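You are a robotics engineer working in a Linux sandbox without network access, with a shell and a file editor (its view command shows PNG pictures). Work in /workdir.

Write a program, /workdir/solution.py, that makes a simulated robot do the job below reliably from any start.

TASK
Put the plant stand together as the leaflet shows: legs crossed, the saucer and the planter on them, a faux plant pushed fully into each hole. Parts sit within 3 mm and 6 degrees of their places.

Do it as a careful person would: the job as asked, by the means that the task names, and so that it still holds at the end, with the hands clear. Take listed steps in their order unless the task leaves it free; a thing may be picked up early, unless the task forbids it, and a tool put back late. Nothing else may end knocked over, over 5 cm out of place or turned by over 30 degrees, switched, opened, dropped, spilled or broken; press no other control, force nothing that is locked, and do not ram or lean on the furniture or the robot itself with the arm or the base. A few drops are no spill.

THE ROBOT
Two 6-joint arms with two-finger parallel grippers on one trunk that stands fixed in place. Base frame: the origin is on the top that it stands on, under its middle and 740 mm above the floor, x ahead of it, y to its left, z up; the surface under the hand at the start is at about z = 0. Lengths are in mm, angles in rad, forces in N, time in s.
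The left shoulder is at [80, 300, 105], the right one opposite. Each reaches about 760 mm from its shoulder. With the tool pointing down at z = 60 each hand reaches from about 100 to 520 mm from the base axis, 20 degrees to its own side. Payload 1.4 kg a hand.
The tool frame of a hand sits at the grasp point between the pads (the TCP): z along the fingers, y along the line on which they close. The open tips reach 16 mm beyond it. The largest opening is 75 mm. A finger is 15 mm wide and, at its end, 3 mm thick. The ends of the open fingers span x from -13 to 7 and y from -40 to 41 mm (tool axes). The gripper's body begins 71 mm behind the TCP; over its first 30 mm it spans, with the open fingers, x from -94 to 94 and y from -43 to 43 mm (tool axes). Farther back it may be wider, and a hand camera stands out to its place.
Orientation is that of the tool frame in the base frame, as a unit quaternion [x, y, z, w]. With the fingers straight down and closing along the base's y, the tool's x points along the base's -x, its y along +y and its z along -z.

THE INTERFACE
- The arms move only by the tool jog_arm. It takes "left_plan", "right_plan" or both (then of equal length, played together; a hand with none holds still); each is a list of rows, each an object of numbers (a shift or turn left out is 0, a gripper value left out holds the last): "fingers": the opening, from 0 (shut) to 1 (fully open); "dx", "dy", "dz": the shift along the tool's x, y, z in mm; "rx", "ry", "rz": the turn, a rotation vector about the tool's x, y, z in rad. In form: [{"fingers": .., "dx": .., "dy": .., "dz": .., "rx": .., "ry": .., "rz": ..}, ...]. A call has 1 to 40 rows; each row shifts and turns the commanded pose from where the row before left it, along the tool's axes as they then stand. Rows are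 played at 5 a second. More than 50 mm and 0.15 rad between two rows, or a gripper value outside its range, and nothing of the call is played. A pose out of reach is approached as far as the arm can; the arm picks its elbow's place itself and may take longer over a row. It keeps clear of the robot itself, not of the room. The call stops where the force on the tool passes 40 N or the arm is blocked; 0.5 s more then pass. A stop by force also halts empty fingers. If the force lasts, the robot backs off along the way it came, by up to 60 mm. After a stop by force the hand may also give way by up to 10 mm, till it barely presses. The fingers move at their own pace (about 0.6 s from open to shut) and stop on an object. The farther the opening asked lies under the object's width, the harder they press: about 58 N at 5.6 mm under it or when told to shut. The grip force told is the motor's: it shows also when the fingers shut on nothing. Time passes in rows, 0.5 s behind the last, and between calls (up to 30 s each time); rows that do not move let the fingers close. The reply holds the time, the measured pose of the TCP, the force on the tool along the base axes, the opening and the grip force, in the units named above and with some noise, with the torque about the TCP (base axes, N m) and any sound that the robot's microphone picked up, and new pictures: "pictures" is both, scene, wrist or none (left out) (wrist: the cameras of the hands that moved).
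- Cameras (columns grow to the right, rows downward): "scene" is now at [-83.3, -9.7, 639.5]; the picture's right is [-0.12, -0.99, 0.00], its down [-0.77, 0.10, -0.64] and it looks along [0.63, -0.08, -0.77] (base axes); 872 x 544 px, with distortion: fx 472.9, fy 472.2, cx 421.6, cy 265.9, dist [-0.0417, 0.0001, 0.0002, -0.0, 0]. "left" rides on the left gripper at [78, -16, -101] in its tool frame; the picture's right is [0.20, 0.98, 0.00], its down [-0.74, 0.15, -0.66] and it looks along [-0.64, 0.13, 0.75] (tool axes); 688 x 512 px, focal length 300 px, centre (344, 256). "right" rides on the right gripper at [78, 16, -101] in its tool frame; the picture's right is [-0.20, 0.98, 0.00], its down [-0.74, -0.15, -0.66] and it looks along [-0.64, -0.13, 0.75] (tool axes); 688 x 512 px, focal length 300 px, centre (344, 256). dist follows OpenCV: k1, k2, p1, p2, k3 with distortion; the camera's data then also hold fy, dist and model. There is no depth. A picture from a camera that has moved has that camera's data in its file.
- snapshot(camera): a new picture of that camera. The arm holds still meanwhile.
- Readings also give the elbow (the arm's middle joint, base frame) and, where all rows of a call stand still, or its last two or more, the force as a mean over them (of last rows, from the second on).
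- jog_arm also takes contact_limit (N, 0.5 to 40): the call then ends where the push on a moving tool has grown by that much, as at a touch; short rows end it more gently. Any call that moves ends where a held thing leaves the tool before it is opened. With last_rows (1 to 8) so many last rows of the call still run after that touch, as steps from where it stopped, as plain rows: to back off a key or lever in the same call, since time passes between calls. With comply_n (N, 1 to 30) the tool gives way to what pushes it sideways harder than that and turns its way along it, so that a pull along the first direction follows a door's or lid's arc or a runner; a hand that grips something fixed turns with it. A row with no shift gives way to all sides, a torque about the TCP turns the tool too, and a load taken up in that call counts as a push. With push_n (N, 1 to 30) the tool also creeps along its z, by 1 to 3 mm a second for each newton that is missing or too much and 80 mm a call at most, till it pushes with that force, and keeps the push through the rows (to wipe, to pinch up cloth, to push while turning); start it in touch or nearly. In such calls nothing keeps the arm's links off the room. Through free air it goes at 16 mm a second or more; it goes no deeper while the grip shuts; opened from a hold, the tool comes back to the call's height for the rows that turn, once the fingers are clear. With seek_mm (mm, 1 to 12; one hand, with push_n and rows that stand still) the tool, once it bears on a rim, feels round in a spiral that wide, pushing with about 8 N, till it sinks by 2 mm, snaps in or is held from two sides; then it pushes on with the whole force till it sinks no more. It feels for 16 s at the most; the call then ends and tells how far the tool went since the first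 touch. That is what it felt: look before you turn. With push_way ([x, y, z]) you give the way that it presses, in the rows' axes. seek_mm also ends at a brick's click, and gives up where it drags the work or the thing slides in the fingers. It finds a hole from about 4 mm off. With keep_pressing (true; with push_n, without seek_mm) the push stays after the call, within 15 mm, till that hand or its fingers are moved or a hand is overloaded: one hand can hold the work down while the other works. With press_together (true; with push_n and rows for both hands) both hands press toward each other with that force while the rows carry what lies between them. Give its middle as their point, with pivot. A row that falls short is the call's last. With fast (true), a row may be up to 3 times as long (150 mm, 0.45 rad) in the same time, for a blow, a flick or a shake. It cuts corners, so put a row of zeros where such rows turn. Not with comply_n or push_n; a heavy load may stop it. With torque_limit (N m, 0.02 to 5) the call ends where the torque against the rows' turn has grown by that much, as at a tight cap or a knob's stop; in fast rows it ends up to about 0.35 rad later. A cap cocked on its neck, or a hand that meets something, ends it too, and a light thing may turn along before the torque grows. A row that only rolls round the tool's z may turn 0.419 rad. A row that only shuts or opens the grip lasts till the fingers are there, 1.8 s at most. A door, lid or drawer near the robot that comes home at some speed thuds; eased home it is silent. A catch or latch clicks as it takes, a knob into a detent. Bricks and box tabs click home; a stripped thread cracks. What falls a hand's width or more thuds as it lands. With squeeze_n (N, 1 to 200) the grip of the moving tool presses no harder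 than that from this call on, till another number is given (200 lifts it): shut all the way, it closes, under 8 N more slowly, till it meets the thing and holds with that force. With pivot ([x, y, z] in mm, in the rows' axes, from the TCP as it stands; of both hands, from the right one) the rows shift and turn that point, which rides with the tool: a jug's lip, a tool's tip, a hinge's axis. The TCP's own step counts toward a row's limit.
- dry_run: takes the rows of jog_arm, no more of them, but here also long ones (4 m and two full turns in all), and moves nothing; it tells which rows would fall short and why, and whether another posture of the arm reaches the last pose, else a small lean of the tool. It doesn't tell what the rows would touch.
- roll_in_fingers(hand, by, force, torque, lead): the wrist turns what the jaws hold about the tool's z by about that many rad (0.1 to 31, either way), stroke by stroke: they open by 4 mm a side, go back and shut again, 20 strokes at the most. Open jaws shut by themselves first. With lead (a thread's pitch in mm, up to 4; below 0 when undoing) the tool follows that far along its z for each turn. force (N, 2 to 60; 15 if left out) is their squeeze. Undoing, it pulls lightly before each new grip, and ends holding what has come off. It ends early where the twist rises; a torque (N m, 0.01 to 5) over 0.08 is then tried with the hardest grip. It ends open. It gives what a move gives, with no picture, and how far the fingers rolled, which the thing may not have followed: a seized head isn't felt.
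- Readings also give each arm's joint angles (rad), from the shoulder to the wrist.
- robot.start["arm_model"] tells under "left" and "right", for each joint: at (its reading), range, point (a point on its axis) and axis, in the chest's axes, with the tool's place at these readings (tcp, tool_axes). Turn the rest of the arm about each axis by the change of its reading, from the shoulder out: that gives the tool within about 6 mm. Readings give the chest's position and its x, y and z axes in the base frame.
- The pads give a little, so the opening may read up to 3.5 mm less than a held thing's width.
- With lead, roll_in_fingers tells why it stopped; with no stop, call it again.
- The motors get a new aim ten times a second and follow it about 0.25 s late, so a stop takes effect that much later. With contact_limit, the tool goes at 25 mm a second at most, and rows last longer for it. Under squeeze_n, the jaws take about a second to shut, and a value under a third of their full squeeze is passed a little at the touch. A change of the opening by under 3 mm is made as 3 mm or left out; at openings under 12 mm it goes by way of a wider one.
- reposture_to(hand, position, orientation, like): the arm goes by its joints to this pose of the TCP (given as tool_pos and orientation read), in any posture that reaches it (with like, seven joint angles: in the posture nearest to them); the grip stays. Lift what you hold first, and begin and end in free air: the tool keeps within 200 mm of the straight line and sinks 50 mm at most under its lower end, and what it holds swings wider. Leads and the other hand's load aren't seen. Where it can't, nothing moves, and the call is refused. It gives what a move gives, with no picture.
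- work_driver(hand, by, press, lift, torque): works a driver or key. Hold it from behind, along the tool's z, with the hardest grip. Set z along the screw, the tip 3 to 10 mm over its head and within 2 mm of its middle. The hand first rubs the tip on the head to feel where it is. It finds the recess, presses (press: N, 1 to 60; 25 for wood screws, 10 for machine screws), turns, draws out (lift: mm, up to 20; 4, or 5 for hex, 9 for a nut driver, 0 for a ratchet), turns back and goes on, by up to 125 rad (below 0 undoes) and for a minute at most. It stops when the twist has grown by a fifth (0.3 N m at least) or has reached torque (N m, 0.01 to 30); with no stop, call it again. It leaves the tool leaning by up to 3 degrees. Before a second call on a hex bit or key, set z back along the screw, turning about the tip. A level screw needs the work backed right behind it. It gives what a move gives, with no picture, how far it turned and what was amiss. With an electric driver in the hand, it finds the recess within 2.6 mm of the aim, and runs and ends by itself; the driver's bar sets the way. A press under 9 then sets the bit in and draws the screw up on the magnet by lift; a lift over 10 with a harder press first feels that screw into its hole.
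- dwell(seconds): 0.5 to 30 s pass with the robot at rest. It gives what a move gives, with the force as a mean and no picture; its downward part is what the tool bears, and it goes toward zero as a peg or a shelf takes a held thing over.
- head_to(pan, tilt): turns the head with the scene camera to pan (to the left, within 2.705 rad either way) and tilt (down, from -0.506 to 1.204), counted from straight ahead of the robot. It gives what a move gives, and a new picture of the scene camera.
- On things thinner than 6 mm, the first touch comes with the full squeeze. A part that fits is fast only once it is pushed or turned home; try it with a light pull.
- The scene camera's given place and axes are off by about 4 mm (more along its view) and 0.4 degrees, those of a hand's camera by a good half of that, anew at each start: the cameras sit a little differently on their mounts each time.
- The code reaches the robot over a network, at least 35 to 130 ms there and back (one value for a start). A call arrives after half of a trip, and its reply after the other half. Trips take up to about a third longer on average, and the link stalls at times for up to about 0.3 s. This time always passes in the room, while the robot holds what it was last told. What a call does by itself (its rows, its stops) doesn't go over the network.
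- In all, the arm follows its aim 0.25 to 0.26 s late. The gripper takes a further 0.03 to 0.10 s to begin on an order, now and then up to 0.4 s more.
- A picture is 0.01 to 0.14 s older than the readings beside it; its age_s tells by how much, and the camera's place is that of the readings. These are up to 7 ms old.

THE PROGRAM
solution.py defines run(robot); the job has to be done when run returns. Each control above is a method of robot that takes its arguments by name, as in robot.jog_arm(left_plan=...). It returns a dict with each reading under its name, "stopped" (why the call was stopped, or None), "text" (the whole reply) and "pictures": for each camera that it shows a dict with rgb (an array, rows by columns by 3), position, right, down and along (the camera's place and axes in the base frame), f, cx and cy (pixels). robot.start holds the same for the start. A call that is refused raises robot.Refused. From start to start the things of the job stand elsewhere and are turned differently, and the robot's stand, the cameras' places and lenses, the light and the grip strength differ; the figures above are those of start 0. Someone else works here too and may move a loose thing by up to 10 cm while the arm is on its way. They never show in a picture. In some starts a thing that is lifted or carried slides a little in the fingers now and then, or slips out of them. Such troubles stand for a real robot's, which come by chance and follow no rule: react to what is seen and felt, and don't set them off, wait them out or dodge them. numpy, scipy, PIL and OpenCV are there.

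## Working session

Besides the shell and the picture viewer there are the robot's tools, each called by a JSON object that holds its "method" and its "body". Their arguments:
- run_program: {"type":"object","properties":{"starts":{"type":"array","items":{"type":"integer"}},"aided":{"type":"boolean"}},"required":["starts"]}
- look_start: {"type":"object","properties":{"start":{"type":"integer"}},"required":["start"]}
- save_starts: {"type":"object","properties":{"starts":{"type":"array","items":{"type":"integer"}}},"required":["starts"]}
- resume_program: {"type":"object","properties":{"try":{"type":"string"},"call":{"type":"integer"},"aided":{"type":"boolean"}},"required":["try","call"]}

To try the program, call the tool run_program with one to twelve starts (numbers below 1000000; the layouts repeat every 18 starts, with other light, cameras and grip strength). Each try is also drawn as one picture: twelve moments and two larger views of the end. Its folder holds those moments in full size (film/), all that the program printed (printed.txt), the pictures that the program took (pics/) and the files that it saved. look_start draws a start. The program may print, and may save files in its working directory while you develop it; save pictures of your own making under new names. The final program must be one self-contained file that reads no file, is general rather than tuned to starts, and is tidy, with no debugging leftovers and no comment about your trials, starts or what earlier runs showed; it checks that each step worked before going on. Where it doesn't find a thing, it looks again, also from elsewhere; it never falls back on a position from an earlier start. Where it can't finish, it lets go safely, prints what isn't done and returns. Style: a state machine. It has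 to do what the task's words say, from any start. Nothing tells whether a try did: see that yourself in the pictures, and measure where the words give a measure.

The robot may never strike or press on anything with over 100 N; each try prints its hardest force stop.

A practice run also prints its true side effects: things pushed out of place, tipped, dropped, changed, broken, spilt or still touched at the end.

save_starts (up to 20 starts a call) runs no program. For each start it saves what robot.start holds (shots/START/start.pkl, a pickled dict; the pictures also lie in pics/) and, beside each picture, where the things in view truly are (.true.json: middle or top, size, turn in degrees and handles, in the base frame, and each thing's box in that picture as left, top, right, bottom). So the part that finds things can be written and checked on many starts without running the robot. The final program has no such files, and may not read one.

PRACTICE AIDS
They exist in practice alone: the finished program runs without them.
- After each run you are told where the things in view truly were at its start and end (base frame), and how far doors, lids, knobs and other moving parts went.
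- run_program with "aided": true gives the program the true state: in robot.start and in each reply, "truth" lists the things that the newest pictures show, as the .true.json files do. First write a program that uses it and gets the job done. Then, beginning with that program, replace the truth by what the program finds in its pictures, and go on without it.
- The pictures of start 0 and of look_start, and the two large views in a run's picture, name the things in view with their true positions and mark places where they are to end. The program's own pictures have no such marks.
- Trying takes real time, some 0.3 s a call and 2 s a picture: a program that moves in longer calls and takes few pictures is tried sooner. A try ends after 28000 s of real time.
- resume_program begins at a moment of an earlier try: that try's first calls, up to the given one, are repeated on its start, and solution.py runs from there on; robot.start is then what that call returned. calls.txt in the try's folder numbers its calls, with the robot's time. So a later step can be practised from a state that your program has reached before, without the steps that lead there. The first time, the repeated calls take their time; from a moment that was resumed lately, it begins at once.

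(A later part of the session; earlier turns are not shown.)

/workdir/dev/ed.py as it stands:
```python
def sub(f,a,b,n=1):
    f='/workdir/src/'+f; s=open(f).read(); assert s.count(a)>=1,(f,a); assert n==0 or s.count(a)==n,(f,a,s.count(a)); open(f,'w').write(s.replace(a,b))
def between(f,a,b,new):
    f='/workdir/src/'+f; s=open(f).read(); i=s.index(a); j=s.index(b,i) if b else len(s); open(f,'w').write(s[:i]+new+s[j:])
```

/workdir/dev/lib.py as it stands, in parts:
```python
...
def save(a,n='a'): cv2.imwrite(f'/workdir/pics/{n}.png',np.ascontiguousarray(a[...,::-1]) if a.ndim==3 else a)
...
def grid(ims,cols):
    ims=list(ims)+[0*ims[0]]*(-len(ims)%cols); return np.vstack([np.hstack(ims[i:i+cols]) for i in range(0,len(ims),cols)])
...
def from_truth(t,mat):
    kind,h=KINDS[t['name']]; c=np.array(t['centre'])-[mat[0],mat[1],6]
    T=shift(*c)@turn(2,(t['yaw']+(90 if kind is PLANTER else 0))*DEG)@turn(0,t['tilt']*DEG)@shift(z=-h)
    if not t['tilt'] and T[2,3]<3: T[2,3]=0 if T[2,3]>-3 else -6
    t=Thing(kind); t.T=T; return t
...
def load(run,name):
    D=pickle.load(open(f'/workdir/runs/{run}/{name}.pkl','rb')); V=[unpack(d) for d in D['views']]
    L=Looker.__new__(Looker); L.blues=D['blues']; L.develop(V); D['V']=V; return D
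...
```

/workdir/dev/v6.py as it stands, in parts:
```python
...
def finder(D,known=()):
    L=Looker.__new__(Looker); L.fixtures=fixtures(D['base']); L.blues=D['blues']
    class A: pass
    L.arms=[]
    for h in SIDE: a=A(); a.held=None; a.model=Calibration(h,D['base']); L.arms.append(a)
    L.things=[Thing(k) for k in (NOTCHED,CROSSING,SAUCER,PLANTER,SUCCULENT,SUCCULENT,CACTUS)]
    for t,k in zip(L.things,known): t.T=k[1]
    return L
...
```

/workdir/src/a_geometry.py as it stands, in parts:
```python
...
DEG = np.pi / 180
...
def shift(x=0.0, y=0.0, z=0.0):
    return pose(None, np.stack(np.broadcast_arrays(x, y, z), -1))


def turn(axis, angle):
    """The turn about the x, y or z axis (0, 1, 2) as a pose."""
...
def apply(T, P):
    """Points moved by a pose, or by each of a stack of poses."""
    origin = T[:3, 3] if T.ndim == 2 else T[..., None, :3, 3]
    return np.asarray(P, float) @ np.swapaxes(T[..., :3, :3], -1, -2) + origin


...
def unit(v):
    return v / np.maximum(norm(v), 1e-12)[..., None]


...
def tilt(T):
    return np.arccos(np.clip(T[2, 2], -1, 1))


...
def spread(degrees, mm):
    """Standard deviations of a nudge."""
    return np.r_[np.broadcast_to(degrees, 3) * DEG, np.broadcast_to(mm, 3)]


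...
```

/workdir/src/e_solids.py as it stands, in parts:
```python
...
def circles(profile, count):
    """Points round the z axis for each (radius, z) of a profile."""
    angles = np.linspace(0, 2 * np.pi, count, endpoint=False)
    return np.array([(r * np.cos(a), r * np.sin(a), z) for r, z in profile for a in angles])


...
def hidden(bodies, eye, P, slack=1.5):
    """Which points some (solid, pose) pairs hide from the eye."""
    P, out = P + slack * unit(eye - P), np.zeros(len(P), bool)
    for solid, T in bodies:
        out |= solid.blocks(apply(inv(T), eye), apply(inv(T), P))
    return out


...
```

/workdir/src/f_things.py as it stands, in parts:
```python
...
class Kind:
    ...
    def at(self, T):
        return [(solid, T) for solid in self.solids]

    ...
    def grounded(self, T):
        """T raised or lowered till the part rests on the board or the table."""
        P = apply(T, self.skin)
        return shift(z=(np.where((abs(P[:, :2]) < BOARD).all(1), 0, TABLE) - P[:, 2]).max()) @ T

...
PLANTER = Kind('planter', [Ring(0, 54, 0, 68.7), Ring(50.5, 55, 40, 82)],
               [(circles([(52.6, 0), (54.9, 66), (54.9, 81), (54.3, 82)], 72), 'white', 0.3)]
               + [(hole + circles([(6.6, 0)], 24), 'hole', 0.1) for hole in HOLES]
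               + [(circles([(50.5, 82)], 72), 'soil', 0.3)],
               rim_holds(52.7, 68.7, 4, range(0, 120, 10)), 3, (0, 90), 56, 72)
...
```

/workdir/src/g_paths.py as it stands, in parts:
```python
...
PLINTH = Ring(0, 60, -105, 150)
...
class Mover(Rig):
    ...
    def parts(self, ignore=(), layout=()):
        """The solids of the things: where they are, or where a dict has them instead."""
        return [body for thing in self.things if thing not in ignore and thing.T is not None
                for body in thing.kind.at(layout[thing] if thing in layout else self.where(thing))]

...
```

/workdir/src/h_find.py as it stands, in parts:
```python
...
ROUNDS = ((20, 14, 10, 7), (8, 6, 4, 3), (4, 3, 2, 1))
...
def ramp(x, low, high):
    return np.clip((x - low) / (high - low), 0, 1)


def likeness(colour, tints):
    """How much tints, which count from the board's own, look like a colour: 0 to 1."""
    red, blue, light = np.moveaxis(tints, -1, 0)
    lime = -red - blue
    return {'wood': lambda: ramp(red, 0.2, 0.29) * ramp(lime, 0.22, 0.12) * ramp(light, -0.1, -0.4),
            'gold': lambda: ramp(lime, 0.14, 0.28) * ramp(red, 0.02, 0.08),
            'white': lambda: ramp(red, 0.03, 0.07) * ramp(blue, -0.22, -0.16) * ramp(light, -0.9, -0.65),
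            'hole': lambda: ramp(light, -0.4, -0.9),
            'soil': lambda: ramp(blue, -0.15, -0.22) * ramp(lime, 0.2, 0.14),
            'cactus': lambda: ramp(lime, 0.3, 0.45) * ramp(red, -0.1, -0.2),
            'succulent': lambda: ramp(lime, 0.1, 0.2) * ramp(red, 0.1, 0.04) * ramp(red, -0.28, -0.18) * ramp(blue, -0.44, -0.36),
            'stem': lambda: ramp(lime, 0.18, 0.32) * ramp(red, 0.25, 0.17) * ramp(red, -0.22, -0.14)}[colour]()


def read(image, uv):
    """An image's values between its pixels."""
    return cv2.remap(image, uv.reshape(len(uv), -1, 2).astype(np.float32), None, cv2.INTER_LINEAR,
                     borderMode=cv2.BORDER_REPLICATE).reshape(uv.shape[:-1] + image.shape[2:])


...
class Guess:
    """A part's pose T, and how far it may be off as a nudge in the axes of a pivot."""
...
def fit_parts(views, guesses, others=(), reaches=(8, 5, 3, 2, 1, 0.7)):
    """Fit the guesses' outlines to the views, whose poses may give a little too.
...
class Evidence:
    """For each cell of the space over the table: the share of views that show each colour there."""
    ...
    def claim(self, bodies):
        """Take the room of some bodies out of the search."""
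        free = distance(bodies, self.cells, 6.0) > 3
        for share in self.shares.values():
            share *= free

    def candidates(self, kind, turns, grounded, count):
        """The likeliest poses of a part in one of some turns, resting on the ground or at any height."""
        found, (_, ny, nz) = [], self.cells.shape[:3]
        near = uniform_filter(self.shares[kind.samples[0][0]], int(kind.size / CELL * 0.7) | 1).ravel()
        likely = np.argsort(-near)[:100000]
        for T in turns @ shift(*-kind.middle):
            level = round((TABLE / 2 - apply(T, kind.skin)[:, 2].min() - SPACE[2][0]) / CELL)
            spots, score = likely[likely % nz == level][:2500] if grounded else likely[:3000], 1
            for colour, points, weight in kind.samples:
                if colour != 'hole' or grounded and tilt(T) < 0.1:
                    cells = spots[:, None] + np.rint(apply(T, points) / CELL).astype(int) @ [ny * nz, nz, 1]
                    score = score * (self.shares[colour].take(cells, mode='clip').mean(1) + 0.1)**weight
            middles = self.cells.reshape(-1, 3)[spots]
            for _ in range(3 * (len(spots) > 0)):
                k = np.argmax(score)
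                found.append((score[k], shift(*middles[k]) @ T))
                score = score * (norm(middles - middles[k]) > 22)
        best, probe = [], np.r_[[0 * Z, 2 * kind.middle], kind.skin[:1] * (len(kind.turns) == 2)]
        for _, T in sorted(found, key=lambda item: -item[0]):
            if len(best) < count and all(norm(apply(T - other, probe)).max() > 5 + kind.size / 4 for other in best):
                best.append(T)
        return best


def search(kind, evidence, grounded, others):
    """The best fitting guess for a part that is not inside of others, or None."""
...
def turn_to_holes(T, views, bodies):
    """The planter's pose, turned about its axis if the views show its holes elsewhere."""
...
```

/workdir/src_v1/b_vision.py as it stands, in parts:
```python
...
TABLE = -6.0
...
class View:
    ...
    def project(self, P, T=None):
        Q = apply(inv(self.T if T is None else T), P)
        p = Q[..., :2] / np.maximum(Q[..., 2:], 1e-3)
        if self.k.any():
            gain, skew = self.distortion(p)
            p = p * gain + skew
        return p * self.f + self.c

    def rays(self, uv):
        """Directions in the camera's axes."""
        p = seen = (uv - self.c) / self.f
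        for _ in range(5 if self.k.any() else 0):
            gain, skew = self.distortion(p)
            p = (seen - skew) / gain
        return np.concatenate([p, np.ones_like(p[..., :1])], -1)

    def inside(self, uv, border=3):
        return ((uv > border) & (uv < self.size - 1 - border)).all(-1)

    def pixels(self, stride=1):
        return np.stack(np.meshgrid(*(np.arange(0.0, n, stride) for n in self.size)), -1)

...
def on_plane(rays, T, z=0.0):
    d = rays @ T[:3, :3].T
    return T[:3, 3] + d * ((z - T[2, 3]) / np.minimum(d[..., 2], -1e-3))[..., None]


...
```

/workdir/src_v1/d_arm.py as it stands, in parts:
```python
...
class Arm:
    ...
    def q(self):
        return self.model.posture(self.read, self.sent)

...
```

```bash
cd /workdir/dev; export OMP_NUM_THREADS=1 OPENBLAS_NUM_THREADS=1; cat > v7.py <<'E'
from v6 import *
def setup(a):
    run,n,*k=a.split(':'); run=f'{run}_start{n}'
    k=int(k[0]) if k else 0; D=load(run,f'search{k:03d}'); P=pickle.load(open(f'../runs/{run}/look{max(k-1,0):03d}.pkl','rb'))
    tr,mat=P['truth'],P['mat']; L=finder(D,P['things'] if k else ()); return D,L,tr,mat
if __name__=='__main__':
  for a in sys.argv[1:]:
    D,L,tr,mat=setup(a); V=D['V']
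    u=[u for u in tr if u['name']=='white planter'][0]; c=np.array(u['centre'])-mat; print(a,'truth',c,u['tilt'],u['yaw'])
    ev=Evidence(V,L.fixtures+L.parts()); ev.claim(L.parts()+[(PLINTH,arm.model.root) for arm in L.arms])
    for t in L.things[:3]:
        if t.T is None:
            g=search(t.kind,ev,True,L.fixtures+L.parts()); t.T=g.T; ev.claim(t.kind.at(t.T))
    kind=PLANTER; around = lambda step, folds=1: np.arange(0, 360 / folds, step) * DEG
    for turns,gr,cnt in ((turn(2,around(8,3)),True,3),(turn(2,around(8))@turn(0,90*DEG),True,4)):
      for T in ev.candidates(kind,turns,gr,cnt):
        s=f'{apply(T,kind.middle)} t{tilt(T)/DEG:.0f}'
        for reaches in ROUNDS:
            T=kind.grounded(T); T=turn_to_holes(T,V,L.fixtures+L.parts())
            g=Guess(kind,T,shift(*apply(T,kind.middle)),spread(14,[8,8,1.5])); fit_parts(V,[g],L.fixtures+L.parts(),reaches); T=g.T
            s+=f' -> {apply(T,kind.middle)} t{tilt(T)/DEG:.0f} m{g.match:.2f}'
        print(s)
E
python v7.py 023:0 023:4 023:3:20 021:11:20; grep -n "def search" -A45 ../src_v1/h_find.py | head -90
```

```text
023:0 truth [ 67. 287.  41.] 0 170.0
[ 40. 275.  40.] t0 -> [ 46.53 278.81  39.56] t12 m0.33 -> [ 53.34 281.29  49.24] t27 m0.19 -> [ 54.8  281.36  55.7 ] t19 m0.16
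[-80. 400.  40.] t0 -> [-80.02 402.01  34.89] t18 m0.10 -> [-80.47 403.57  49.56] t29 m0.06 -> [-82.23 402.7   55.15] t32 m0.05
[-310. -185.   40.] t0 -> [-317.45 -184.1    34.84] t13 m0.10 -> [-316.08 -182.41   46.25] t12 m0.06 -> [-315.47 -182.08   46.59] t13 m0.05
[-215.  400.   50.] t90 -> [-212.64  404.33   49.7 ] t64 m0.09 -> [-213.75  404.45   60.15] t62 m0.06 -> [-213.9   402.82   60.18] t60 m0.06
[-210.  370.   50.] t90 -> [-205.81  356.22   48.53] t70 m0.11 -> [-202.6   354.06   58.34] t67 m0.05 -> [-200.01  354.97   60.49] t63 m0.04
[-205.  410.   50.] t90 -> [-200.52  412.76   49.32] t79 m0.11 -> [-200.41  412.41   54.86] t74 m0.12 -> [-200.16  409.95   56.55] t72 m0.14
[-200.  380.   50.] t90 -> [-199.6   378.3    48.92] t84 m0.11 -> [-198.76  377.64   51.43] t83 m0.07 -> [-197.45  375.39   52.93] t82 m0.03
023:4 truth [ 84. 198.  41.] 0 -134.0
[ 75. 170.  40.] t0 -> [ 75.58 167.08  43.47] t12 m0.33 -> [ 75.04 162.86  47.29] t20 m0.28 -> [ 77.18 166.76  54.97] t18 m0.13
[-200.  445.   40.] t0 -> [-200.02  444.96   35.18] t12 m0.08 -> [-199.4   441.17   44.9 ] t14 m0.03 -> [-199.64  442.11   46.96] t15 m0.02
[-195.  485.   40.] t0 -> [-198.35  484.39   35.01] t17 m0.04 -> [-196.75  484.53   49.2 ] t17 m0.03 -> [-194.82  486.29   49.2 ] t14 m0.03
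[-130.  380.   50.] t90 -> [-126.15  377.92   49.05] t91 m0.10 -> [-127.01  378.32   49.6 ] t89 m0.06 -> [-125.22  378.49   49.18] t86 m0.08
[-135.  385.   50.] t90 -> [-138.42  368.04   48.97] t95 m0.08 -> [-137.85  363.76   52.12] t98 m0.05 -> [-138.53  360.14   54.03] t103 m0.04
[-120.  370.   50.] t90 -> [-123.81  370.3    49.19] t90 m0.06 -> [-122.98  370.07   49.38] t90 m0.04 -> [-123.04  369.95   49.17] t90 m0.03
[-125.  400.   50.] t90 -> [-117.7   402.     49.12] t92 m0.08 -> [-116.21  403.47   50.19] t88 m0.07 -> [-116.37  404.46   49.45] t89 m0.06
023:3:20 truth [ -2.   1. 133.] 37 15.0
[-75. 425.  40.] t0 -> [-58.69 427.47  34.6 ] t22 m0.10 -> [-64.29 426.74  52.15] t24 m0.06 -> [-64.79 425.88  52.8 ] t24 m0.05
[-210.  485.   40.] t0 -> [-203.17  491.31   35.38] t8 m0.06 -> [-206.25  491.1    42.19] t11 m0.05 -> [-206.67  489.29   44.96] t21 m0.06
[-40. 430.  40.] t0 -> [-41.31 433.22  35.26] t9 m0.15 -> [-37.62 428.61  43.08] t12 m0.09 -> [-37.89 427.46  44.56] t12 m0.09
[-185.  400.   50.] t90 -> [-190.25  399.14   49.06] t95 m0.08 -> [-189.5   398.2    52.68] t102 m0.07 -> [-189.82  398.94   55.99] t104 m0.06
[-185.  410.   50.] t90 -> [-191.19  410.36   49.16] t87 m0.06 -> [-192.32  412.64   50.19] t86 m0.06 -> [-192.34  413.65   50.42] t86 m0.06
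[-175.  420.   50.] t90 -> [-176.61  418.78   49.09] t82 m0.08 -> [-176.52  418.89   53.34] t77 m0.06 -> [-178.61  418.38   55.73] t74 m0.06
[-165.  425.   50.] t90 -> [-163.97  419.54   48.95] t92 m0.09 -> [-164.25  417.29   50.39] t93 m0.06 -> [-164.61  416.35   50.89] t93 m0.04
021:11:20 truth [-179.  293.   48.] 87 -1.0
[-75. 370.  40.] t0 -> [-74.36 361.03  34.84] t13 m0.07 -> [-75.1  363.93  45.83] t16 m0.06 -> [-74.53 362.58  48.74] t16 m0.05
[-125.  445.   40.] t0 -> [-124.49  445.98   34.98] t4 m0.05 -> [-123.98  442.59   38.75] t4 m0.03 -> [-124.23  442.9    38.42] t4 m0.03
[-75. 440.  40.] t0 -> [-71.08 440.56  35.29] t7 m0.05 -> [-71.24 438.05  41.38] t8 m0.03 -> [-70.98 437.16  41.98] t8 m0.03
[-140.  455.   50.] t90 -> [-141.63  457.19   49.06] t90 m0.11 -> [-141.77  459.     49.74] t89 m0.07 -> [-140.94  462.17   49.37] t89 m0.08
[-150.  445.   50.] t90 -> [-144.48  438.94   49.35] t93 m0.08 -> [-143.11  437.5    51.4 ] t95 m0.06 -> [-142.87  436.55   52.29] t95 m0.05
[-165.  440.   50.] t90 -> [-168.18  435.03   48.87] t91 m0.07 -> [-169.24  431.58   49.7 ] t90 m0.06 -> [-167.92  433.05   49.14] t89 m0.07
[-150.  450.   50.] t90 -> [-150.23  451.77   49.13] t89 m0.09 -> [-148.84  450.66   48.89] t92 m0.06 -> [-150.01  450.52   50.56] t91 m0.05
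205:def search(kind, evidence, supports, others):
206-    """The best fitting guess for a part that lies on one of some heights and not in others, or None."""
207-    guesses = []
208-    for angles, count in ((kind.tilts[:1], 2), (kind.tilts[1:], 4)):
209-        for T in evidence.candidates(kind, angles, supports, count):
210-            for reaches in ((8, 6, 4, 3), (4, 3, 2, 1)):
211-                guess = Guess(kind, T, shift(*apply(T, kind.middle)), spread(12, 6))
212-                fit_parts(evidence.views, [guess], others, reaches)
213-                T = guess.T
214-            if guess.match > MATCH and np.mean(distance(others, apply(T, kind.skin)) < 2) < 0.45:
215-                guesses.append(guess)
216-                if guess.match > 0.8:
217-                    return guess
218-    return max(guesses, key=lambda guess: guess.match, default=None)
```

```bash
cd /workdir/dev; export OMP_NUM_THREADS=1 OPENBLAS_NUM_THREADS=1; rm -f ../pics/a.png; cat > t6.py <<'E'
from v7 import *
ims=[]
for a in ('023:0','021:11:20','023:3:20'):
    D,L,tr,mat=setup(a); V=D['V']; v=[v for v in V if v.camera=='scene']; v=v[0] if a!='021:11:20' else v[min(1,len(v)-1)]
    print([x.camera for x in V])
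    g=lambda c:likeness(c,v.tints)
    ims+= [cv2.resize(v.rgb,(654,408)),cv2.resize((np.dstack([g('white'),g('hole'),g('soil')])*255).astype(np.uint8),(654,408))]
save(grid(ims,2))
E
python t6.py; grep -n "class Evidence" -A60 ../src_v1/h_find.py | head -70
```

```text
['left', 'left', 'left', 'left', 'left', 'left', 'left', 'left', 'right', 'right', 'right', 'right', 'right', 'right', 'right', 'right', 'scene']
['left', 'left', 'left', 'right', 'right', 'right', 'scene']
['left', 'left', 'left', 'scene', 'right', 'right', 'right', 'scene', 'scene']
147:class Evidence:
148-    """For each cell of the space over the table: the share of views that show a colour there."""
149-
150-    def __init__(self, views, bodies):
151-        self.views, self.sights, self.shares = views, [], {}
152-        cells = np.stack(np.meshgrid(*SPACE, indexing='ij'), -1).astype(np.float32)
153-        self.count = np.full(cells.shape[:3], 0.7, np.float32)
154-        self.free = np.ones(cells.shape[:3], bool)
155-        for view in views:
156-            ground = on_plane(view.rays(view.pixels(8)), view.T, 1.0)
157-            masked = hidden([*view.robot, *bodies], view.T[:3, 3], ground.reshape(-1, 3)).reshape(ground.shape[:2])
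158-            masked = cv2.dilate((masked | (norm(ground) > 700)).astype(np.uint8), np.ones((2, 2)))
159-            uv = view.project(cells).astype(np.float32)
160-            seen = view.inside(uv)
161-            u, v = (uv[seen] / 8).astype(int).T
162-            seen[seen] = masked[v, u] == 0
163-            self.sights.append((seen, np.rint(uv[seen]).astype(np.int16)))
164-            self.count += seen
165-
166-    def share(self, colour):
167-        if colour not in self.shares:
168-            total = np.zeros_like(self.count)
169-            for view, (seen, uv) in zip(self.views, self.sights):
170-                total[seen] += cv2.blur(likeness(colour, view.tints), (3, 3))[uv[:, 1], uv[:, 0]]
171-            self.shares[colour] = total / self.count
172-        return self.shares[colour]
173-
174-    def claim(self, bodies):
175-        """Take the room of parts that are found out of the search."""
176-        cells = np.stack(np.meshgrid(*SPACE, indexing='ij'), -1)
177-        self.free &= distance(bodies, cells, 6.0) > 3
178-
179-    def candidates(self, kind, angles, supports, count):
180-        """The likeliest poses of a part that lies at one of some tilts on one of some heights."""
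181-        found, (nx, ny, nz) = [], self.count.shape
182-        shares = {colour: np.pad(self.share(colour) * self.free, ((22, 22), (22, 22), (0, 0))).transpose(2, 0, 1).copy()
183-                  for colour, _, _ in kind.samples}
184-        for angle, support, yaw in product(angles, supports, range(0, 360, 8)):
185-            if angle in (0, 180) and yaw >= 360 / len(kind.turns):
186-                continue
187-            T = turn(2, yaw * DEG) @ turn(0, angle * DEG) @ shift(*-kind.middle)
188-            T[2, 3] += support - apply(T, kind.skin)[:, 2].min()
189-            score = 1
190-            for colour, points, weight in kind.samples:
191-                cells = np.rint((apply(T, points) - [0, 0, SPACE[2][0]]) / CELL).astype(int) + [22, 22, 0]
192-                total = sum(shares[colour][min(k, nz - 1), i:i + nx, j:j + ny] for i, j, k in cells)
193-                score = score * (total / len(cells) + 0.1)**weight
194-            for _ in range(3):
195-                i, j = np.unravel_index(np.argmax(score), score.shape)
196-                found.append((score[i, j], shift(SPACE[0][i], SPACE[1][j]) @ T))
197-                score[max(i - 4, 0):i + 5, max(j - 4, 0):j + 5] = 0
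198-        best, probe = [], kind.skin[::len(kind.skin) // 20]
199-        for _, T in sorted(found, key=lambda item: -item[0]):
200-            if len(best) < count and all(distance(kind.at(other), apply(T, probe)).max() > 9 for other in best):
201-                best.append(T)
202-        return best
203-
204-
205-def search(kind, evidence, supports, others):
206-    """The best fitting guess for a part that lies on one of some heights and not in others, or None."""
207-    guesses = []
```

View /workdir/pics/a.png

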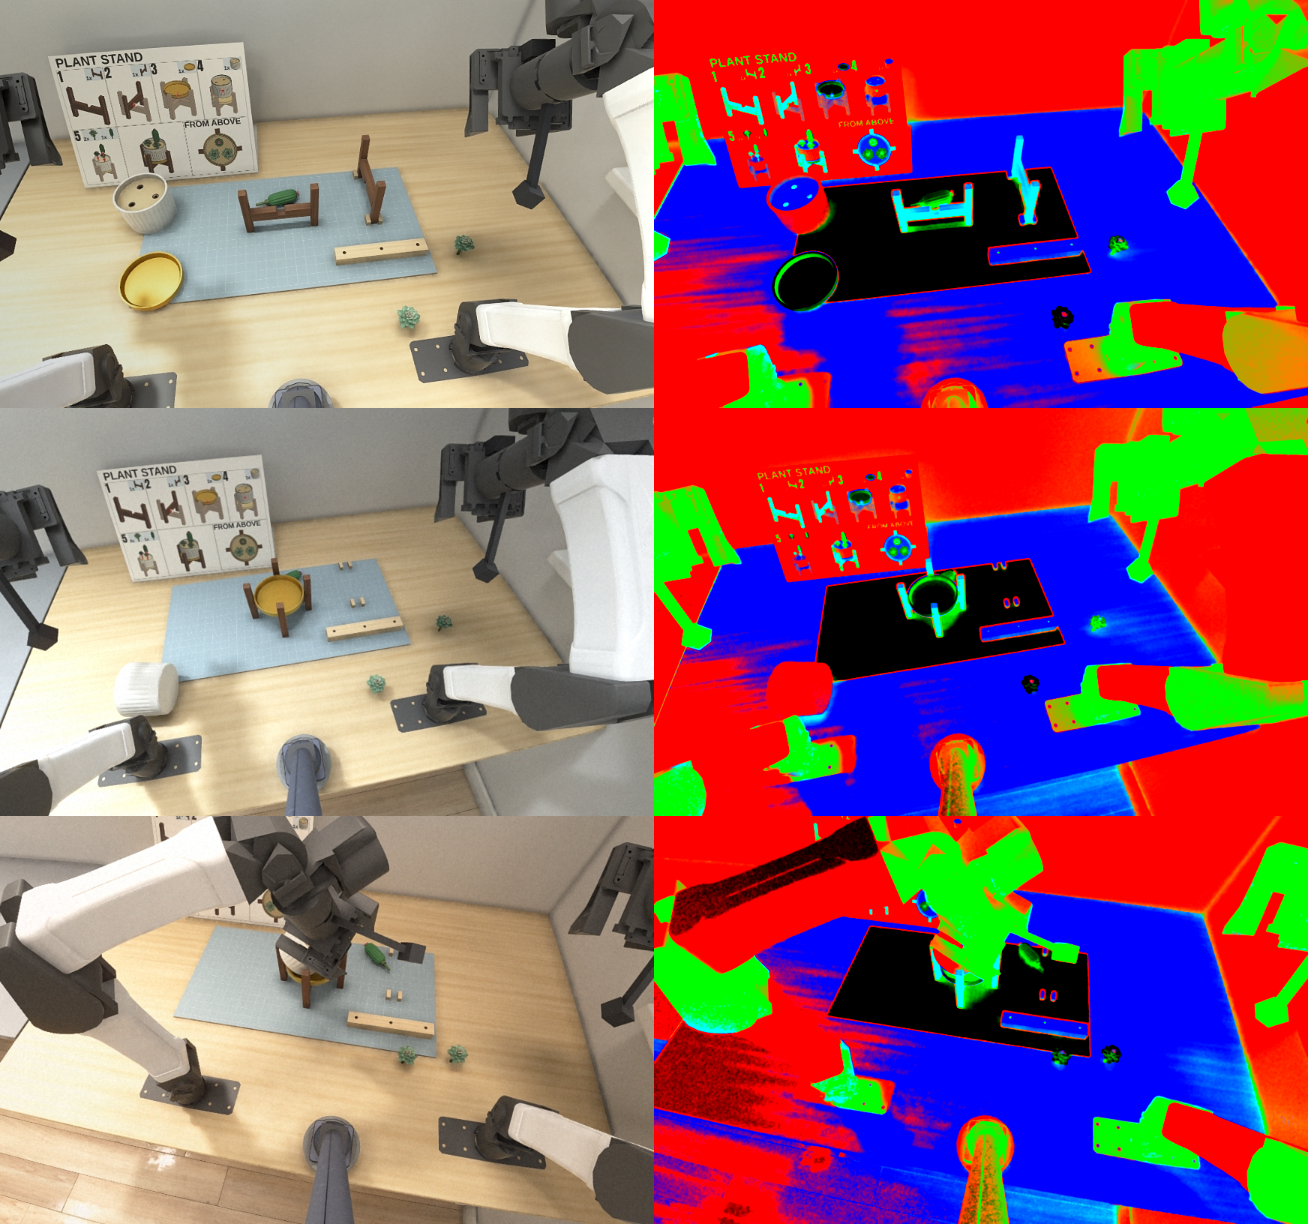

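```bash
cd /workdir/dev; export OMP_NUM_THREADS=1 OPENBLAS_NUM_THREADS=1; rm -f ../pics/a.png; grep -n "def colours" -A8 ../src/b_vision.py; cat > t7.py <<'E'
from v7 import *
ims=[]
for a in ('023:0','023:1','023:2','023:3','023:4','023:5','023:7','023:9','023:11','023:17'):
    D,L,tr,mat=setup(a); V=D['V']; th=[from_truth(t,mat) for t in tr if t['name'] in KINDS]
    pl=[t for t in th if t.kind is PLANTER][0]; allb=[b for t in th for b in t.kind.at(t.T)]+L.fixtures
    for cams in (('left',),('scene',)):
        im=np.full((260,260,3),255,np.uint8); H=np.zeros((2,260,260))
        for v in V:
            if v.camera not in cams: continue
            px=v.pixels(4); G=on_plane(v.rays(px),v.T,TABLE).reshape(-1,3); px=px.reshape(-1,2)
            ok=(abs(G[:,0]+50)<280)&(abs(G[:,1]-50)<450)&~((abs(G[:,0])<160)&(abs(G[:,1])<310))
            ok[ok]=~hidden(v.robot+allb,v.T[:3,3],G[ok]+Z); t=read(v.tints,px[ok]) if ok.any() else np.zeros((0,3))
            P=apply(pl.T,circles([(56,z) for z in range(8,76,3)],120)); uv=v.project(P); ok=v.inside(uv,3)
            n=unit((P-pl.T[:3,3])*[1,1,0]); ok&=(n*unit(v.T[:3,3]-P)).sum(1)>0.25; ok[ok]=~hidden(v.robot+[b for q in th if q is not pl for b in q.kind.at(q.T)],v.T[:3,3],P[ok]); w=read(v.tints,uv[ok]) if ok.any() else np.zeros((0,3))
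            for i,d in enumerate((t,w)): H[i]+=np.histogram2d(-d[:,1],d[:,2],260,[[-0.05,0.47],[-1,0.6]])[0]
        H=np.sqrt(H/H.max((1,2),keepdims=True).clip(1)); im[...,0]=255*(1-H[1]).clip(0,1); im[...,2]=255*(1-H[0]); im[...,1]=255*(1-H.max(0))
        for b in (0,.1,.2,.3): im[int((b+.05)/.52*260),::3]=0
        for l in (-.5,0): im[::3,int((l+1)/1.6*260)]=0
        cv2.putText(im,a+cams[0],(3,12),0,.4,(0,0,0)); ims.append(im)
save(grid(ims,5))
E
python t7.py
```

```text
52:    def colours(self, blur=1.0):
53-        """Log red and log blue against green, and log green."""
54-        L = np.log(cv2.GaussianBlur(self.rgb.astype(np.float32), (0, 0), blur) + 4)
55-        return np.stack([L[..., 0] - L[..., 1], L[..., 2] - L[..., 1], L[..., 1]], -1)
56-
57-    def top_view(self, image, xs, ys, z=0.0):
58-        """The image laid out on a level plane, rows along x; NaN where it doesn't reach."""
59-        P = np.stack(np.broadcast_arrays(xs[:, None], ys[None], z), -1)
60-        uv = self.project(P).astype(np.float32)
```

View /workdir/pics/a.png

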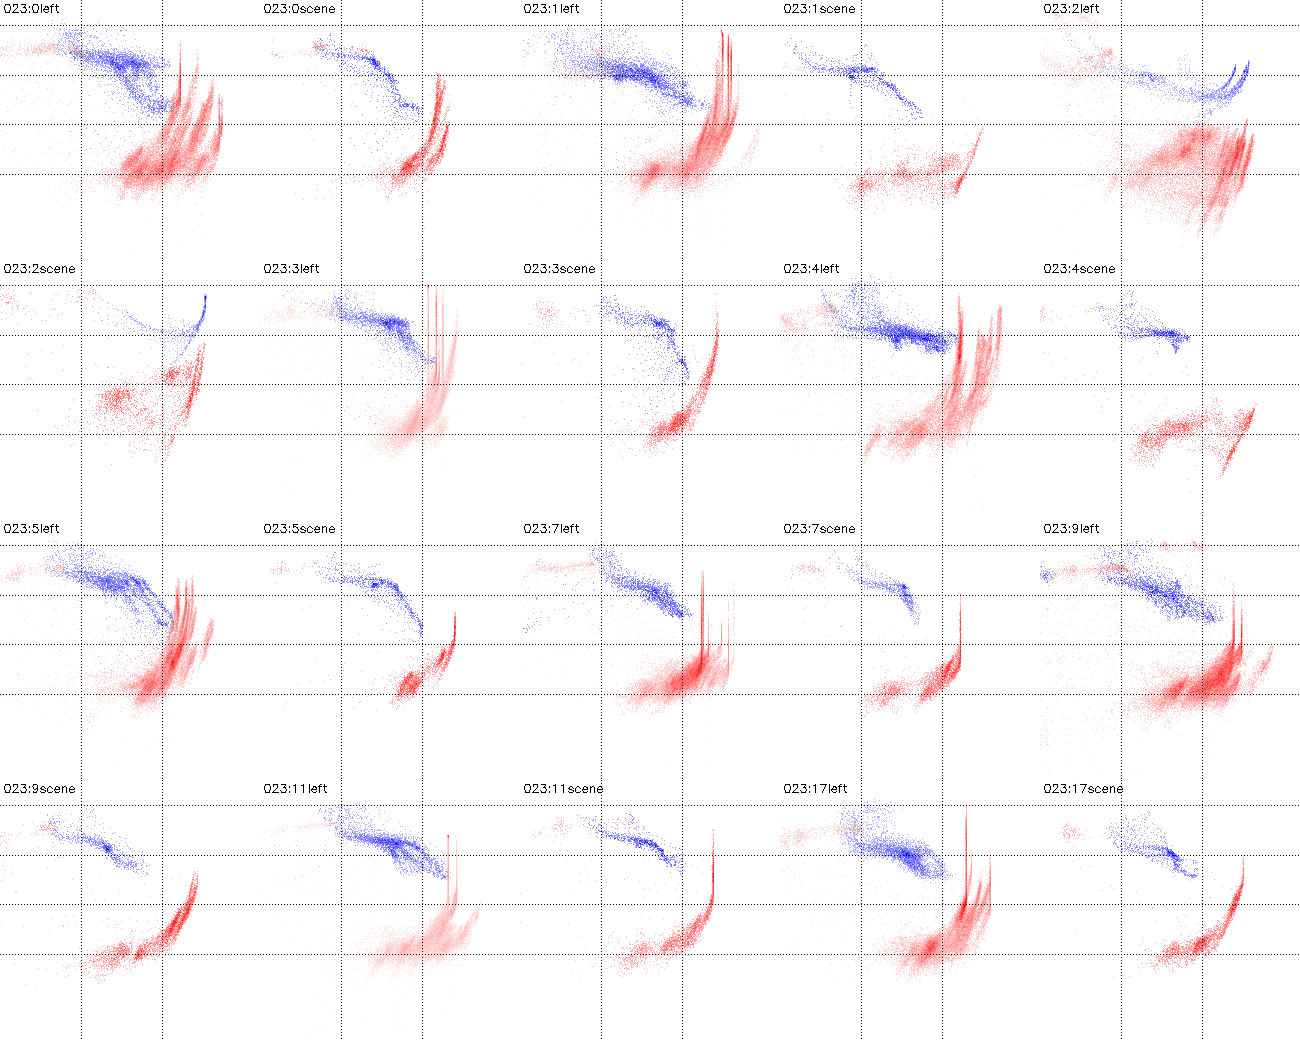

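```bash
cd /workdir/dev; export OMP_NUM_THREADS=1 OPENBLAS_NUM_THREADS=1; python3 - <<'E'
from ed import *
sub('h_find.py',"""            'white': lambda: ramp(red, 0.03, 0.07) * ramp(blue, -0.22, -0.16) * ramp(light, -0.9, -0.65),
""","""            'white': lambda: (ramp(red, 0.03, 0.07) * ramp(blue, -0.22, -0.16) * ramp(light, -0.9, -0.65)
                              * (1 - 0.7 * ramp(light, 0.0, 0.08))),
""")
sub('h_find.py',"likely[likely % nz == level][:2500] if grounded else likely[:3000]","likely[likely % nz == level][:4000] if grounded else likely[:4000]")
sub('h_find.py',"likely = np.argsort(-near)[:100000]","likely = np.argsort(-near)[:300000]")
E
python v7.py 023:0 023:4 023:3:20 021:11:20
```

```text
023:0 truth [ 67. 287.  41.] 0 170.0
[ 65. 285.  40.] t0 -> [ 67.28 287.56  40.06] t1 m0.89 -> [ 67.31 287.48  40.32] t1 m0.84 -> [ 67.16 287.22  40.67] t1 m0.82
[ 20. 310.  40.] t0 -> [ 20.9  314.76  40.33] t3 m0.21 -> [ 21.96 317.06  39.64] t2 m0.19 -> [ 22.61 318.12  39.64] t2 m0.19
[ 80. 320.  40.] t0 -> [ 69.31 298.96  38.58] t26 m0.49 -> [ 67.8  295.71  48.53] t23 m0.29 -> [ 68.14 296.6   48.42] t21 m0.23
[ 70. 285.  50.] t90 -> [ 64.2  286.5   48.86] t101 m0.46 -> [ 61.27 288.    58.99] t96 m0.25 -> [ 60.71 288.62  56.32] t95 m0.25
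[ 65. 280.  50.] t90 -> [ 64.83 281.93  51.89] t85 m0.28 -> [ 65.93 281.51  52.61] t85 m0.22 -> [ 68.14 283.14  50.98] t86 m0.19
[-350. -210.   50.] t90 -> [-338.49 -219.44   49.06] t88 m0.12 -> [-335.91 -224.57   50.14] t96 m0.11 -> [-335.7  -223.15   52.5 ] t93 m0.08
[ 65. 280.  50.] t90 -> [ 58.24 279.3   54.03] t84 m0.53 -> [ 55.34 278.98  56.41] t83 m0.39 -> [ 54.9  278.71  56.89] t83 m0.32
023:4 truth [ 84. 198.  41.] 0 -134.0
[ 85. 200.  40.] t0 -> [ 84.53 198.21  40.45] t1 m0.84 -> [ 84.66 198.23  40.81] t1 m0.81 -> [ 84.57 198.15  40.87] t1 m0.78
[ 65. 165.  40.] t0 -> [ 75.28 167.4   43.38] t10 m0.34 -> [ 75.13 164.75  45.46] t15 m0.29 -> [ 76.36 167.13  50.1 ] t15 m0.13
[ 45. 215.  40.] t0 -> [ 52.97 218.72  41.33] t13 m0.22 -> [ 57.5  223.71  48.54] t23 m0.32 -> [ 57.98 226.54  54.09] t26 m0.14
[ 75. 200.  50.] t90 -> [ 79.91 193.68  52.29] t84 m0.25 -> [ 79.26 193.43  56.31] t79 m0.16 -> [ 78.51 194.21  57.44] t76 m0.16
[ 90. 200.  50.] t90 -> [ 82.18 193.9   48.68] t93 m0.48 -> [ 81.   191.42  52.15] t91 m0.34 -> [ 81.19 191.05  52.49] t93 m0.29
[ 75. 185.  50.] t90 -> [ 82.28 194.46  51.31] t83 m0.23 -> [ 81.32 196.74  53.07] t80 m0.19 -> [ 82.23 197.    56.44] t78 m0.14
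[ 75. 195.  50.] t90 -> [ 77.37 193.78  52.4 ] t93 m0.27 -> [ 74.98 193.53  54.97] t93 m0.19 -> [ 74.9  193.73  54.99] t93 m0.14
023:3:20 truth [ -2.   1. 133.] 37 15.0
[-335.  120.   40.] t0 -> [-329.22  126.25   35.06] t14 m0.25 -> [-328.89  129.     46.9 ] t22 m0.21 -> [-329.12  131.85   51.29] t26 m0.19
[-325.   85.   40.] t0 -> [-324.91   96.74   34.49] t17 m0.17 -> [-322.39   98.3    48.72] t22 m0.14 -> [-322.63   99.6    52.84] t27 m0.12
[ 10. 445.  40.] t0 -> [ 11.72 443.71  35.14] t11 m0.11 -> [  7.74 435.25  43.09] t9 m0.09 -> [  7.01 432.96  43.15] t9 m0.09
[-310.   65.   50.] t90 -> [-308.16   61.08   48.83] t94 m0.10 -> [-304.22   58.1    51.64] t100 m0.11 -> [-302.46   57.87   55.2 ] t104 m0.09
[-325.  110.   50.] t90 -> [-317.18  117.6    47.6 ] t94 m0.24 -> [-316.68  118.19   51.77] t95 m0.19 -> [-316.19  117.44   52.87] t96 m0.20
[-340.  120.   50.] t90 -> [-356.04  123.62   48.04] t99 m0.30 -> [-359.23  123.08   54.79] t101 m0.12 -> [-360.37  127.64   55.59] t95 m0.12
[-335.   80.   50.] t90 -> [-332.92   68.12   48.29] t75 m0.13 -> [-334.79   69.09   57.54] t74 m0.15 -> [-334.9    68.8    57.92] t74 m0.12
021:11:20 truth [-179.  293.   48.] 87 -1.0
[-235.  260.   40.] t0 -> [-237.11  262.48   35.58] t5 m0.20 -> [-235.09  262.84   39.11] t4 m0.19 -> [-235.41  263.7    38.75] t3 m0.13
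[-225.  305.   40.] t0 -> [-224.95  307.37   34.97] t5 m0.07 -> [-221.69  310.75   39.24] t8 m0.08 -> [-220.33  313.22   42.52] t13 m0.07
[-195.  240.   40.] t0 -> [-190.56  237.58   41.03] t24 m0.13 -> [-191.92  233.13   52.91] t34 m0.12 -> [-192.44  228.19   57.8 ] t38 m0.09
[-180.  295.   50.] t90 -> [-178.    294.26   48.71] t86 m0.61 -> [-178.12  293.63   49.78] t86 m0.59 -> [-178.05  293.65   49.65] t86 m0.60
[-170.  305.   50.] t90 -> [-176.12  296.28   51.92] t95 m0.30 -> [-177.76  292.57   57.58] t99 m0.23 -> [-178.46  290.91   60.58] t100 m0.22
[-180.  285.   50.] t90 -> [-178.08  294.96   49.2 ] t93 m0.31 -> [-177.98  294.8    50.48] t95 m0.29 -> [-178.15  293.89   50.8 ] t95 m0.26
[-185.  295.   50.] t90 -> [-179.9   292.31   52.92] t96 m0.26 -> [-180.21  292.39   52.27] t96 m0.24 -> [-181.15  289.77   52.01] t96 m0.19
```

```bash
cd /workdir/dev; export OMP_NUM_THREADS=1 OPENBLAS_NUM_THREADS=1; 
(python v6.py 023:{0,1,2,3,4,5,7,9,11,17} 023:3:20 023:3:21 021:11:20 > o1.txt 2>&1 &  python v6.py 021:11:21 021:11:23 021:6:18 021:11:22 020:{0,2,3,4,5,6,7,8,9,10,12,13} > o2.txt 2>&1; wait); cat o1.txt o2.txt
```

```text
023:0 notc 0.4 | cros 0.7 | sauc 0.5 | plan 0.4 | succ 1.2 | succ 1.5 | cact 0.5 9s 296 MB
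023:1 notc 0.5 | cros 0.7 | sauc 0.7 | plan 0.8 | succ 1.0 | succ 0.6 | cact 0.7 9s 342 MB
023:2 notc 0.8 | cros 0.9 | sauc 0.3 | plan 0.5 | succ 0.9 | succ 0.6 | cact 1.0 16s 357 MB
023:3 notc 0.6 | cros 0.8 | sauc 0.5 | plan 0.4 | succ 1.6 | succ 1.8 | cact 1.1 16s 371 MB
023:4 notc 0.8 | cros 1.0 | sauc 1.2 | plan 0.6 | succ 2.1 t9/0 | succ 1.1 | cact 1.1 19s 371 MB
023:5 notc 0.8 | cros 0.6 | sauc 0.4 | plan 0.4 | succ 1.0 | succ 0.7 | cact 0.9 19s 386 MB
023:7 notc 0.7 | cros 0.6 | sauc 0.4 | plan 0.4 | succ 1.3 | succ 0.3 | cact 0.7 17s 386 MB
023:9 notc 0.6 | cros 0.6 | sauc 0.4 | plan 0.6 | succ 0.7 | succ 1.9 | cact 0.7 26s 386 MB
023:11 notc 0.5 | cros 0.6 | sauc 0.4 | plan 0.5 | succ 0.4 | succ 1.3 | cact 0.5 10s 386 MB
023:17 notc 0.6 | cros 0.8 | sauc 0.6 | plan 0.5 | succ 0.5 | succ 0.8 | cact 1.0 35s 386 MB
023:3:20 plan LOST 16s 386 MB
023:3:21 plan LOST 31s 386 MB
021:11:20 plan 2.0 6s 386 MB
021:11:21 plan 1.8 11s 301 MB
021:11:23 plan 1.4 9s 316 MB
021:6:18 sauc 2.8 1s 316 MB
021:11:22 plan 1.9 12s 331 MB
020:0 notc 0.4 | cros 0.6 | sauc 0.5 | plan 0.3 | succ 1.0 | succ 1.3 | cact 0.6 8s 399 MB
020:2 notc 0.8 | cros 0.8 | sauc 0.6 | plan 0.5 | succ 1.0 | succ 1.0 | cact 0.8 17s 399 MB
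020:3 notc 0.7 | cros 0.7 | sauc 0.2 | plan 0.5 | succ 0.7 | succ 0.7 | cact 0.9 17s 399 MB
020:4 notc 0.8 | cros 0.7 | sauc 0.6 | plan 0.4 | succ 0.7 | succ 0.9 | cact 0.9 19s 399 MB
020:5 notc 0.6 | cros 0.7 | sauc 0.3 | plan 0.1 | succ 1.2 | succ 1.0 | cact 0.7 10s 399 MB
020:6 notc 0.6 | cros 0.7 | sauc 0.2 | plan 0.3 | succ 0.6 | succ 0.4 | cact 0.9 10s 399 MB
020:7 notc 0.7 | cros 0.7 | sauc 0.6 | plan 0.4 | succ 0.7 | succ 0.9 | cact 0.9 17s 399 MB
020:8 notc 0.7 | cros 0.8 | sauc 0.4 | plan 0.2 | succ 0.9 | succ 1.0 | cact 0.7 19s 399 MB
020:9 notc 0.6 | cros 0.7 | sauc 0.2 | plan 0.5 | succ 0.8 | succ 1.4 | cact 0.8 10s 399 MB
020:10 notc 0.6 | cros 0.6 | sauc 0.3 | plan 0.2 | succ 0.6 | succ 0.4 | cact 0.7 21s 400 MB
020:12 notc 0.6 | cros 0.7 | sauc 0.4 | plan 0.2 | succ 1.1 | succ 0.6 | cact 0.7 21s 400 MB
020:13 notc 0.6 | cros 0.7 | sauc 0.2 | plan 0.3 | succ 0.4 | succ 0.5 | cact 0.6 11s 400 MB
```

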